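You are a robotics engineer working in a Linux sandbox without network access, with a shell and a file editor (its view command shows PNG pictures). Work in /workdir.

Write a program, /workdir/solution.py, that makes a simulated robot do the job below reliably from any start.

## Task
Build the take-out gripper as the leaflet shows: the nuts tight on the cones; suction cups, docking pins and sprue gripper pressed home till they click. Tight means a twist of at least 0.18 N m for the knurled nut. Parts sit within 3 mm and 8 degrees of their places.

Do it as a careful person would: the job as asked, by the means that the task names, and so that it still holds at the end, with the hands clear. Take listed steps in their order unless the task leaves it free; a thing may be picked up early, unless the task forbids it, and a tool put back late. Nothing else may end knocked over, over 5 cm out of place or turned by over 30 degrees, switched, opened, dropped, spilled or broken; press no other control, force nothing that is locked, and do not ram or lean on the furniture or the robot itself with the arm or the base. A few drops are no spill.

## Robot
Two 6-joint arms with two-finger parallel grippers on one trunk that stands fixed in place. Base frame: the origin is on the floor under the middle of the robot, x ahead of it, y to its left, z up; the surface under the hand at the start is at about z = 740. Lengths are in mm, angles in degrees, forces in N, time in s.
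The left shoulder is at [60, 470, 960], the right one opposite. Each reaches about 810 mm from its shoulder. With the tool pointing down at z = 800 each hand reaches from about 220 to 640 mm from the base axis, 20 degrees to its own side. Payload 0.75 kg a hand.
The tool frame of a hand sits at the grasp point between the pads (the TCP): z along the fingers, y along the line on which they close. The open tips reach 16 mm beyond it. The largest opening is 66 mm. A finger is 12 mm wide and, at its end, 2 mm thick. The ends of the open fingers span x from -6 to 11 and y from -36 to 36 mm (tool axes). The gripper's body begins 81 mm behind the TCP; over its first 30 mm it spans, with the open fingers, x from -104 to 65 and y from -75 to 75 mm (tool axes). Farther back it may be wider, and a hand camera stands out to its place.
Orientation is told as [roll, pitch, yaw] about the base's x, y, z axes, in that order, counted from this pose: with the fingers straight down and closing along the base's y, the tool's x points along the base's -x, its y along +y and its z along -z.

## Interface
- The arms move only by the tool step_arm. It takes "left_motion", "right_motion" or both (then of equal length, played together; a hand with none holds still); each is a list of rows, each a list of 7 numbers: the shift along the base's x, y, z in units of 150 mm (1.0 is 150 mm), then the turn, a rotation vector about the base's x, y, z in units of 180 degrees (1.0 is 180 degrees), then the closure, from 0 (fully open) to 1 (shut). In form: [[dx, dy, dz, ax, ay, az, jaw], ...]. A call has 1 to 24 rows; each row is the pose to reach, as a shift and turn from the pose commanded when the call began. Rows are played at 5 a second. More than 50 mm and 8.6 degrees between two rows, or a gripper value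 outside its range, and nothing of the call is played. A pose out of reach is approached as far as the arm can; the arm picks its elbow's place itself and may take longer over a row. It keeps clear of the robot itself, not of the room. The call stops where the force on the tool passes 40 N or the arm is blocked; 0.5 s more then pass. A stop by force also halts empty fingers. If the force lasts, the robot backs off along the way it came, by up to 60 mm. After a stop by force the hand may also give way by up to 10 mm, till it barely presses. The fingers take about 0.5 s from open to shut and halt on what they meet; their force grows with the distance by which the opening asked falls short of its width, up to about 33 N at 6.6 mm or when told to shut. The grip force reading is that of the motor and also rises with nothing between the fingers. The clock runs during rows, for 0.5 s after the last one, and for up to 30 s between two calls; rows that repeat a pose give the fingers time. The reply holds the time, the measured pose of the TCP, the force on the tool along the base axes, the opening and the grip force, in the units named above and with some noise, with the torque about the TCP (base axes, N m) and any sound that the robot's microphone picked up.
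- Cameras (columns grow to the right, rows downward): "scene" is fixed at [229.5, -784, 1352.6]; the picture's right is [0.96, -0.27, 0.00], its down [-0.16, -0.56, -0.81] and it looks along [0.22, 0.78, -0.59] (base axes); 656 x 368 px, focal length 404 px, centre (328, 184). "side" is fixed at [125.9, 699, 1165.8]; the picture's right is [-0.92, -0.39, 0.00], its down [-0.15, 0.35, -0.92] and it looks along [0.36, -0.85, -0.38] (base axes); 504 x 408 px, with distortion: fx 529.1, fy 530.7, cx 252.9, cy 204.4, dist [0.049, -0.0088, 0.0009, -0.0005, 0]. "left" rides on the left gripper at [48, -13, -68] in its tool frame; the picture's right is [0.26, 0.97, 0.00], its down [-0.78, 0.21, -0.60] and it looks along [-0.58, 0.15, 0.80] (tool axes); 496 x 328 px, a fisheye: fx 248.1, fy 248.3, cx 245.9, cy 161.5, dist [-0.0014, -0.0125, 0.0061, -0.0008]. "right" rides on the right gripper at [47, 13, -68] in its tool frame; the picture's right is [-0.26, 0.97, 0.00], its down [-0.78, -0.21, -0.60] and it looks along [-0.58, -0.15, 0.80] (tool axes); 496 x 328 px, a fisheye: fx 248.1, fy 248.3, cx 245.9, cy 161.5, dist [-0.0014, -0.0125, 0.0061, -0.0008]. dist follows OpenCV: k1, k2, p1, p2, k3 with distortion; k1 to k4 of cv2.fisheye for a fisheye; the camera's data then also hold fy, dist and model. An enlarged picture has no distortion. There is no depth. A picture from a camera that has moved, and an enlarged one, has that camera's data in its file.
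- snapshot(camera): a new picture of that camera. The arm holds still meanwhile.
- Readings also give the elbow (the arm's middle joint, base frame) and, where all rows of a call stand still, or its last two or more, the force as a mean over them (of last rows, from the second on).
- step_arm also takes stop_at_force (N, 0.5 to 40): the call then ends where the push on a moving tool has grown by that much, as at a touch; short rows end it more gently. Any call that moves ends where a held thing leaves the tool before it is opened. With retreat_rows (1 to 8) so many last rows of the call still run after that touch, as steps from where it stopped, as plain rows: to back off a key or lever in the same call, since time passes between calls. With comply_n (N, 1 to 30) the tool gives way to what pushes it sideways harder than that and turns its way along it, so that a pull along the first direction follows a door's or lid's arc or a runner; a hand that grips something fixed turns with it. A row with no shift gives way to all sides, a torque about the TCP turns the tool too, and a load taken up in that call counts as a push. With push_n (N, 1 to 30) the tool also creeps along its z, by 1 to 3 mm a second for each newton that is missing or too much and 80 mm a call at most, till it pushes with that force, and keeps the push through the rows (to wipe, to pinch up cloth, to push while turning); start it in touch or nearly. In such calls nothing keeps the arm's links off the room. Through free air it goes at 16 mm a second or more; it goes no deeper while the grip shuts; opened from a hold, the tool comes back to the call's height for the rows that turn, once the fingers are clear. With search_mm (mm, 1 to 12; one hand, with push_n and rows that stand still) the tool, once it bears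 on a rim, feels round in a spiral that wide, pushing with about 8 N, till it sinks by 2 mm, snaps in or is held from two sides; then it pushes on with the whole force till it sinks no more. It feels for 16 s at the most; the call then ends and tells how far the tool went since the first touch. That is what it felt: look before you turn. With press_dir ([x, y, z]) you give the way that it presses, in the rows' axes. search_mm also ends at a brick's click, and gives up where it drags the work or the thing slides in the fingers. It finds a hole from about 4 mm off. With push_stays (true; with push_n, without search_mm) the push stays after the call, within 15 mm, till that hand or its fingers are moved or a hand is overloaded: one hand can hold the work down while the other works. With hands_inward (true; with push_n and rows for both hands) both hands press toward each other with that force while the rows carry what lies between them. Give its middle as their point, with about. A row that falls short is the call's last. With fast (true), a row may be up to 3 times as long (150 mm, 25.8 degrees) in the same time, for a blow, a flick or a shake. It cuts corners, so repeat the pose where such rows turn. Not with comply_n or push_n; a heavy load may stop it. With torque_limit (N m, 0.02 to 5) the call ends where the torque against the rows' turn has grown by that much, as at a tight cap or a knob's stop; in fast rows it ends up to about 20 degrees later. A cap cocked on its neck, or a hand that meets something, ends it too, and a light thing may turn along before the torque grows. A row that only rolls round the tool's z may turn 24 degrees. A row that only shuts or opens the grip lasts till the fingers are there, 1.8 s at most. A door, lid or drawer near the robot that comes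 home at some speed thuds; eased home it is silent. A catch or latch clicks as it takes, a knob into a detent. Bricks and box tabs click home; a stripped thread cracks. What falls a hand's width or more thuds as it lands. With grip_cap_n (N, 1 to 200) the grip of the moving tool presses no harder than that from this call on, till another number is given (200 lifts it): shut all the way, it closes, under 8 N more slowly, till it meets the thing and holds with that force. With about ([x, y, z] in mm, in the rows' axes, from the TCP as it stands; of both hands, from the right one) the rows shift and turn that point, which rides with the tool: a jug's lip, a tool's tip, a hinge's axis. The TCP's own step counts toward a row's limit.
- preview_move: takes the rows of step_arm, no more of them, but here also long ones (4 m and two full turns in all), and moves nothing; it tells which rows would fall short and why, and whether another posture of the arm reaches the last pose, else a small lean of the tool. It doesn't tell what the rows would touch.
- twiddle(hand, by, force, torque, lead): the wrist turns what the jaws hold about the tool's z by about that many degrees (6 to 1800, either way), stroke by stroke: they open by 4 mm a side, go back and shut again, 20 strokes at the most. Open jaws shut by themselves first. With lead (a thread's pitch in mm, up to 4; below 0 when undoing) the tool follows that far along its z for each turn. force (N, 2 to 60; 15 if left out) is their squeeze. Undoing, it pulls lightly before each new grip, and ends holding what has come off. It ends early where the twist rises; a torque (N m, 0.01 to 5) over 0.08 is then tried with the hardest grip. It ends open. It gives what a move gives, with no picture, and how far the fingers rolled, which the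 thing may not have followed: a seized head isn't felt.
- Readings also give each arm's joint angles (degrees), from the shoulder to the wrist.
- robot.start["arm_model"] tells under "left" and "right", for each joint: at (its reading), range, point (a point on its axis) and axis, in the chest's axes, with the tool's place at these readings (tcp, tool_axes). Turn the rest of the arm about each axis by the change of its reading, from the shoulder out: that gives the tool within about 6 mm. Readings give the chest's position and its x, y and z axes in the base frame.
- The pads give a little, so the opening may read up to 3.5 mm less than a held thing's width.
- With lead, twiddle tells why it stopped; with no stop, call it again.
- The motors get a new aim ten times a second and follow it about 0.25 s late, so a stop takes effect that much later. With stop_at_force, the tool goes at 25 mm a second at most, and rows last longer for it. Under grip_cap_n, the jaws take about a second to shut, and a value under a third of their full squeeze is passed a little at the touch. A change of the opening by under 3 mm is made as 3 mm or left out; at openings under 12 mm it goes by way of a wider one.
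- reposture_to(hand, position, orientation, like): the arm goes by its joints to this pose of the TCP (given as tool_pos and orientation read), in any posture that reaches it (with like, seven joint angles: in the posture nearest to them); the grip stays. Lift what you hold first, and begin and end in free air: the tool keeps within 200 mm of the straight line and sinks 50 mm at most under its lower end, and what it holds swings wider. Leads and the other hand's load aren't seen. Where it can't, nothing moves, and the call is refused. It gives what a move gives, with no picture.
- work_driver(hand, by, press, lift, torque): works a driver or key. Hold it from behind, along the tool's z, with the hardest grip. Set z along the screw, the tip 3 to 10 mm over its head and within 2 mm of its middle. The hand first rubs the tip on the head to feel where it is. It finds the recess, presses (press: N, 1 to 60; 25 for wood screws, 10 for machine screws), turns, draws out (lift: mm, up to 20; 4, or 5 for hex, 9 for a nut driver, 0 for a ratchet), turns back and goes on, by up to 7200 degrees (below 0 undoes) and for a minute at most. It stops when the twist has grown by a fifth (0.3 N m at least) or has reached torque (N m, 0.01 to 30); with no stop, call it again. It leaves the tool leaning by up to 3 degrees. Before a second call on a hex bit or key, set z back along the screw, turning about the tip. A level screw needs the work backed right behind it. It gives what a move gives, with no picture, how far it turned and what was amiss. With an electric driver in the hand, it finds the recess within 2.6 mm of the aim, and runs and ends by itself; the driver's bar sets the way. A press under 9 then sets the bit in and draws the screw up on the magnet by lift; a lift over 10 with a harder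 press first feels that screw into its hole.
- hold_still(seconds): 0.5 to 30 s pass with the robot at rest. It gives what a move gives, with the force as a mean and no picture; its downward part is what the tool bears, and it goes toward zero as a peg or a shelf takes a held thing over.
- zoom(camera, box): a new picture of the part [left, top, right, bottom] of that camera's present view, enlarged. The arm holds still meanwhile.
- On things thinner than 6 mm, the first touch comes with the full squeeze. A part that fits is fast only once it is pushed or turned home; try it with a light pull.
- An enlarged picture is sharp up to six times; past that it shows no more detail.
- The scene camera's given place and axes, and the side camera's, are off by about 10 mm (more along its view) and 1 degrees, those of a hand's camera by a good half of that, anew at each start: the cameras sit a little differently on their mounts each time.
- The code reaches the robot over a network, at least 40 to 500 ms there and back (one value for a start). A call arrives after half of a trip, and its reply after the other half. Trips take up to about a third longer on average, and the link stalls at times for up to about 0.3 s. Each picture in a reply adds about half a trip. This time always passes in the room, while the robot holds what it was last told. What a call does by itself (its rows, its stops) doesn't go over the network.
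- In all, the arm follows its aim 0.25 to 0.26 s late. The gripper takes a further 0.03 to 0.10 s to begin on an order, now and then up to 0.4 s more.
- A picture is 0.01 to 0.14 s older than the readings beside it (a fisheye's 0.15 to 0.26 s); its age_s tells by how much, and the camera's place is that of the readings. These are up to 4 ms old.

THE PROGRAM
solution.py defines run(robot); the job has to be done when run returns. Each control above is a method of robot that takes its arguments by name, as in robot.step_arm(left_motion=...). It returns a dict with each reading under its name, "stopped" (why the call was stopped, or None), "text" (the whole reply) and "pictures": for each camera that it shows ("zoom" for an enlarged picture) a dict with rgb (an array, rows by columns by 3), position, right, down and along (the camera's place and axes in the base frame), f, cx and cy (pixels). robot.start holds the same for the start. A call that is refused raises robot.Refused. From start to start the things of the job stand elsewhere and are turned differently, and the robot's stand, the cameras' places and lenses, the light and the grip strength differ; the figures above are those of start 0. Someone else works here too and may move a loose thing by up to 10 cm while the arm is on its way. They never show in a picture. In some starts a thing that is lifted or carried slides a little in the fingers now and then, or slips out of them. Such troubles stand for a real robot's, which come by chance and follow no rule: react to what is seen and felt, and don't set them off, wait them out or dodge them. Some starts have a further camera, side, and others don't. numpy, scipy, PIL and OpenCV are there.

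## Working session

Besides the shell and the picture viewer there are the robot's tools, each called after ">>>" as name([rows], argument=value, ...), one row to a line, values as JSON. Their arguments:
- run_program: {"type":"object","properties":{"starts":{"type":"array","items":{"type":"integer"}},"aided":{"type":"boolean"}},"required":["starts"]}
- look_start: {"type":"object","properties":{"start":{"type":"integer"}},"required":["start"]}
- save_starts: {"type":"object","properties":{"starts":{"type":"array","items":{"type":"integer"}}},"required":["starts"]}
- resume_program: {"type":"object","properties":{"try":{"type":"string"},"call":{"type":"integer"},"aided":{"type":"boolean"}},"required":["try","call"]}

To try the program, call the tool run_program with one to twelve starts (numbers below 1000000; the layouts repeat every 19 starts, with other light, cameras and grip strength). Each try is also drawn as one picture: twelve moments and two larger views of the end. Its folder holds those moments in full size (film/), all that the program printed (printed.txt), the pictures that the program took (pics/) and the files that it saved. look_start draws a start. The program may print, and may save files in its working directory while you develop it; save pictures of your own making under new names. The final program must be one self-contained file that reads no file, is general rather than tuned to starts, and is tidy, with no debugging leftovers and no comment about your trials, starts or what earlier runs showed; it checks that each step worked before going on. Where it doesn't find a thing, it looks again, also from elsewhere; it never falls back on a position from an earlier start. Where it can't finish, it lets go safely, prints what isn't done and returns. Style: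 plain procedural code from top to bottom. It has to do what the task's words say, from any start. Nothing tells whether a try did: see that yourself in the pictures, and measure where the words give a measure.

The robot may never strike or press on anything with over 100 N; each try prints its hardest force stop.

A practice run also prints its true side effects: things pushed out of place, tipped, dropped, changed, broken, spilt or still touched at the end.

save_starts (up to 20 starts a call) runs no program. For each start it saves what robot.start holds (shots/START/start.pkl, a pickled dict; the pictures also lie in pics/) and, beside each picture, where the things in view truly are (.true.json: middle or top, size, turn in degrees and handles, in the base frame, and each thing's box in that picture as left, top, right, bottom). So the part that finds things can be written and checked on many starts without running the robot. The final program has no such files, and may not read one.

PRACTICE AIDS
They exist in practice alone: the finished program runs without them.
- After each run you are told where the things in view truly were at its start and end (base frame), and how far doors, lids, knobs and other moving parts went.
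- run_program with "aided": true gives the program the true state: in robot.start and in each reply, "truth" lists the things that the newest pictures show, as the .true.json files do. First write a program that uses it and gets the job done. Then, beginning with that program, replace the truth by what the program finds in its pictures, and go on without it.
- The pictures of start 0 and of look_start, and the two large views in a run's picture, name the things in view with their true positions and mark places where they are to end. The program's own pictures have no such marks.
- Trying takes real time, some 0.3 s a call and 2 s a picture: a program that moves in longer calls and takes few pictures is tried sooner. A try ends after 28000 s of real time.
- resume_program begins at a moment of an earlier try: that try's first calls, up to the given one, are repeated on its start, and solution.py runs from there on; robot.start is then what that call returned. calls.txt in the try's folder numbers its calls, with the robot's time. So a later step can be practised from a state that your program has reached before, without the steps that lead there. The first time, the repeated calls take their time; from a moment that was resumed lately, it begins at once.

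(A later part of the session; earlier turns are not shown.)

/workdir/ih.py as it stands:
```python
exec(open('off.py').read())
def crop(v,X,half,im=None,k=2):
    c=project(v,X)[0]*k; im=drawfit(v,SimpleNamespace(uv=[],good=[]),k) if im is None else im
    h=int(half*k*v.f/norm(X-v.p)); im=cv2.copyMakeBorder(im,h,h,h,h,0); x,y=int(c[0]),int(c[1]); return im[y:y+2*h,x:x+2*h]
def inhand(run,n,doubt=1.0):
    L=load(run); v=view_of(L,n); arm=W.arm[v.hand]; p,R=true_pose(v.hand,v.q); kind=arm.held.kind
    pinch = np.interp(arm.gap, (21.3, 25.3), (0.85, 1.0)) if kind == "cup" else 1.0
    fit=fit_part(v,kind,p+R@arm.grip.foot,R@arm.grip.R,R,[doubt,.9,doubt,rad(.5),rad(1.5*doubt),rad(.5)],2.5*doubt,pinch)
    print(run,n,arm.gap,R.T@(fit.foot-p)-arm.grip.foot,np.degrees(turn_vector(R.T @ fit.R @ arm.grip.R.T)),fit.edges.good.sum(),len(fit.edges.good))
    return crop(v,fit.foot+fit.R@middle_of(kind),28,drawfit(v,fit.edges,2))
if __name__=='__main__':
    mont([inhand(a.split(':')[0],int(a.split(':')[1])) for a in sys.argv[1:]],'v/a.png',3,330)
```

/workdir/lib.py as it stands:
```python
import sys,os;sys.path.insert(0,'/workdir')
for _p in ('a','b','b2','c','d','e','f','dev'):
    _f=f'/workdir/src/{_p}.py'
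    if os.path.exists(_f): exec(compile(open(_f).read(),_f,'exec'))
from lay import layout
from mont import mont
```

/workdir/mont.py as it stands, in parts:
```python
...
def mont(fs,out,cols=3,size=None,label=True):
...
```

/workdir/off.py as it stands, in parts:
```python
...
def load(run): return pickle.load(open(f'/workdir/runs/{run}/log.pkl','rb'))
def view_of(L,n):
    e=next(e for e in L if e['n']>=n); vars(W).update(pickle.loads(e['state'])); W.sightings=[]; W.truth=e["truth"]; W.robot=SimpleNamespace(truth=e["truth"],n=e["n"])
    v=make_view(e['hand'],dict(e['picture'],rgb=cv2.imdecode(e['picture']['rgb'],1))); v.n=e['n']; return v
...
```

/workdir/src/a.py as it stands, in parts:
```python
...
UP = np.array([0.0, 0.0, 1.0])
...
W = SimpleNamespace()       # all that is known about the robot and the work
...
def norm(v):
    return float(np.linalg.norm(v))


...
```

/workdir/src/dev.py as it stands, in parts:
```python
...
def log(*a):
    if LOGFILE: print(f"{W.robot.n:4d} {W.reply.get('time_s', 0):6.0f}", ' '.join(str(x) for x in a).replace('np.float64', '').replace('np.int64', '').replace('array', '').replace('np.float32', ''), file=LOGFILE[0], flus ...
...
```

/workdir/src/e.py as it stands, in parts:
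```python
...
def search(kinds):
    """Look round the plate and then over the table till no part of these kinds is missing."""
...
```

```bash
cd /workdir && python3 - <<'EOF'
import re,glob,collections,pickle, numpy as np
S=collections.defaultdict(list); P=collections.defaultdict(list)
for f in glob.glob('runs/01[357]_*/log.txt'):
    for l in open(f):
        m=re.search(r'inspect (\w+) \[.*?\] \(\(\[.*?\]\), \((\S+)\), (\S+), \((\S+)\), \((\S+)\), \((\S+)\)\) \(\'TRUE\', \[.*?\], \S+, (\d+)',l)
        if m: S[m.group(1),int(m.group(7))>30].append([float(m.group(i).strip('()')) for i in (2,3,4,5,6)])
        m=re.search(r'in place (\w+) \(\(\[(.*?)\]\), \((\S+)\), \((\S+)\), \((\S+)\)\)',l)
        if m and '017' in f: P[m.group(1)].append([float(m.group(2).split(',')[2])]+[float(m.group(i)) for i in (3,4,5)])
np.set_printoptions(precision=2,suppress=True)
for k,v in S.items(): v=np.array(v); print(k,len(v),'share',np.percentile(v[:,0],[0,2,10,50]),'scale',np.percentile(v[:,1],[0,50]),'inside',np.percentile(v[:,3],[0,10,50]),'rim',np.percentile(v[:,4],[50,90,100]))
for k,v in P.items(): v=np.array(v); print(k,len(v),'z',np.percentile(v[:,0],[0,10,50,90,100]),'good',np.percentile(v[:,1],[0,10,50]),'inside',np.percentile(v[:,3],[0,10,50]))
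R=pickle.load(open('ih4.pkl','rb'))
for k in ('cone','nut','pin'): print(k,np.percentile([r['score'] for r in R if r['kind']==k],[0,5,20,50]))
EOF
grep -h -c "in place.*None" runs/017*/log.txt | tr '\n' ' '; cat off.py; sed -n 1,30p sim2.py; grep -h -A12 "plan pin" runs/017_start63/log.txt | head -5 | cut -c1-200; grep -h -E "entering|push|snap" runs/017_start63/log.txt | tail -16 | cut -c1-110
```

```text
('cone', False) 87 share [0.73 0.79 0.84 0.91] scale [1.3 2. ] inside [0.63 0.82 0.92] rim [0.02 0.08 0.29]
('nut', False) 88 share [0.48 0.68 0.86 0.97] scale [1.8 2.1] inside [0.8  0.91 0.96] rim [0.   0.02 0.06]
('sprue', False) 42 share [0.51 0.51 0.57 0.74] scale [1.4 1.6] inside [0.51 0.53 0.59] rim [0.   0.01 0.07]
('cup', False) 89 share [0.39 0.58 0.76 0.92] scale [1.6 1.9] inside [0.67 0.88 0.93] rim [0.   0.   0.12]
('pin', False) 28 share [0.44 0.48 0.55 0.86] scale [1.4 1.6] inside [0.78 0.83 0.87] rim [0.11 0.19 0.26]
('cup', True) 9 share [0.31 0.31 0.33 0.37] scale [1.1 1.7] inside [0.53 0.65 0.72] rim [0.07 0.15 0.24]
('sprue', True) 18 share [0.31 0.31 0.34 0.45] scale [1.5 1.6] inside [0.63 0.67 0.76] rim [0.22 0.24 0.28]
cone 30 z [-0.1   0.69  1.05  1.61  2.2 ] good [0.5  0.56 0.82] inside [0.88 0.91 0.94]
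nut 302 z [-0.8  0.   3.8  8.3 11.1] good [0.62 0.76 0.86] inside [0.65 0.68 0.73]
sprue 5 z [-3.5  -3.22 -1.9  -1.2  -1.  ] good [0.69 0.7  0.81] inside [0.6  0.6  0.62]
cup 21 z [0.  0.  0.8 1.1 1.2] good [0.   0.   0.96] inside [0.   0.   0.92]
pin 6 z [-0.9  -0.8   2.    3.75  4.2 ] good [0.77 0.79 0.84] inside [0.55 0.57 0.64]
cone [0.45 0.54 0.61 0.68]
nut [0.85 0.85 0.86 0.89]
pin [0.72 0.79 0.85 0.88]
0 0 0 0 0 0 0 0 exec(open('/workdir/lib.py').read())
import glob,json
def load(run): return pickle.load(open(f'/workdir/runs/{run}/log.pkl','rb'))
def view_of(L,n):
    e=next(e for e in L if e['n']>=n); vars(W).update(pickle.loads(e['state'])); W.sightings=[]; W.truth=e["truth"]; W.robot=SimpleNamespace(truth=e["truth"],n=e["n"])
    v=make_view(e['hand'],dict(e['picture'],rgb=cv2.imdecode(e['picture']['rgb'],1))); v.n=e['n']; return v
def bgr(v,g=1.): return (255*(v.rgb[...,::-1]/255.)**g).astype(np.uint8).copy()
exec(open('/workdir/sim0.py').read().split("if __name__")[0])
def job(s):
    setup2(s); out=[]; t0=time.time()
    for p in W.parts: p.setbacks=0
    for kind in ('cone','nut','sprue'):
        for a,b in zip(loose_parts(kind),open_places(kind)): a.place=b; a.foot,a.R=place_pose(b)
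    kind='cup'
    while open_places(kind):
        a,b=choose_pair(kind); rel=(a.foot-W.plate[:3])[:2].round()
        try: m=plan_move(a,b)
        except Trouble:
            out.append(f'FAIL {rel}'); a.place=b; a.foot,a.R=place_pose(a.place); continue
        R=m.R
        if m.shift is not None:
            out.append(f'[slide {rel} {m.hand[0]} room {m.room:.1f} by {m.shift[:2].round()}]'); a.foot=a.foot+m.shift; continue
        r=clearance(placed(hand_points(OPENING[kind]),m.p,m.R),[a],FINGER_ENDS)
        if m.place.final: a.place=m.place
        out.append(('' if m.place.final else 'relay')+f'({m.hand[0]} r{min(r,20):.0f} t{np.degrees(np.arcsin(R[2,0])):.0f}'+(f' {rel})' if r<6 else ')'))
        a.foot,a.R=place_pose(m.place)
    return ' '.join([str(s),str(W.plate[:2])]+out+['%.0fs'%(time.time()-t0)])
if __name__=='__main__':
    from multiprocessing import Pool
    with Pool(2) as P:
        for l in P.map(job,[int(a) for a in sys.argv[1:]] or range(19),1): print(l)
 967   1678 plan pin [ 220.1 -252.1  745. ] [   0. -100.  -13.] right score -0.6 shift None z [-0.  0. -1.] [   0. -100.  -13.]
 969   1684    inspect pin [ 221.2 -251.6  745. ] (([-0. , -0. ,  0.1]), (0.44), 1.6, (0.88), (0.93), (0.26)) ('TRUE', [220.0, -250.0, 786.0], -90.0, 0)
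 973   1691       creep [  0.    0.7 -12.9] 3.5 [  9.2  10.7  13.1 -17.6 -21.9  38.2]
 974   1692       creep [ 0.2  0.4 -9.3] 4.3 [  9.9  10.8  11.8 -18.9 -20.3  39.4]
 975   1694       creep [ 0.2  0.5 -5. ] 4.3 [  9.5   9.9  12.1 -17.  -21.9  37.9]
 889   1554    !! ['heard: snap'] None
 889   1556    push 4 45.5 [-0.  -0.7] err None F [-1.3 -1.6 15.3] Tz 0.02 gap 25.7
 924   1611    entering 53.2 err [ 0.4 -1.  -3.3] [-1.7, 6.7, 7.0]
 926   1614    push 4 46.7 [0.2 0.1] err None F [-0.2  1.1  8.2] Tz -0.06 gap 25.7
 927   1614    !! ['heard: snap'] None
 927   1616    push 8 45.7 [0.3 0.5] err None F [-0.8  1.7 16.9] Tz 0.01 gap 25.9
 961   1670    entering 47.1 err [ 0.2 -0.2 -9. ] [-2.9, -5.7, 11.1]
 962   1670    !! ['heard: snap'] None
 962   1671    push 4 46.5 [-0.7  0.3] err None F [-3.3 -4.9 15.3] Tz 0.05 gap 25.7
 995   1726    entering -9.4 err [ 0.4 -0.3 -8.8] [-3.6, -4.0, 12.7]
 996   1726    !! ['heard: snap'] None
 996   1727    push 4 -12.5 [-1.2 -0.3] err None F [-0.5 -0.9 10.1] Tz -0.03 gap 15.0
1036   1792    entering -7.7 err [ 2.2  2.2 -7.7] [-2.1, -5.3, 8.0]
1037   1794    push 4 -8.2 [-2.2 -2.2] err None F [ 2.8  3.  13.2] Tz 0.08 gap 15.0
1038   1794    !! ['heard: snap'] None
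1038   1795    push 8 -11.9 [-1.1 -0.7] err None F [ 4.9  5.7 14.6] Tz 0.04 gap 15.0
```

```bash
cd /workdir && cat > x.py <<'EOF'
exec(open('ih.py').read().split("if __name__")[0])
R=pickle.load(open('ih4.pkl','rb')); ims=[]
for r in [r for r in R if r['kind']=='pin' and r['tooltilt']<-15][:2]:
    v=view_of(load(r['d']),r['n']); a=W.arm[v.hand]; ims.append(crop(v,a.held.foot+30*UP,45))
for run,kind in (('017_start72','sprue'),('017_start62','cup')):
    L=load(run); c=[]
    for e in L:
        for t in e['truth'] or []:
            if kind in t['name'] and t['tilt']>60 and t['centre'][2]<760: c.append((norm(e['picture']['position']-t['centre']),e['n'],t))
    c.sort(key=lambda x:x[0]); print(run,len(c),[(round(x[0]),x[1]) for x in c[:30:3]],c[0][2])
    for d,n,t in c[:12:6]:
        v=view_of(L,n); ims.append(crop(v,np.array(t['centre']),60))
mont(ims,'v/a.png',3,330)
EOF
python3 x.py
```

```text
017_start72 52 [(153, 1055), (156, 1249), (159, 1236), (162, 1090), (164, 1061), (167, 1121), (168, 1168), (169, 1144), (172, 1052), (176, 1246)] {'name': 'sprue gripper', 'centre': [618.0, -184.0, 751.0], 'size': [22.0, 22.0, 81.0], 'yaw': -112.0, 'tilt': 90, 'foot_top_z': [737.0, 765.0]}
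017_start62 11 [(124, 788), (154, 790), (228, 1393), (232, 1424)] {'name': 'suction cup', 'centre': [475.0, -412.0, 752.0], 'size': [29.0, 28.0, 26.0], 'yaw': -136.0, 'tilt': 71, 'foot_top_z': [730.0, 774.0]}
```

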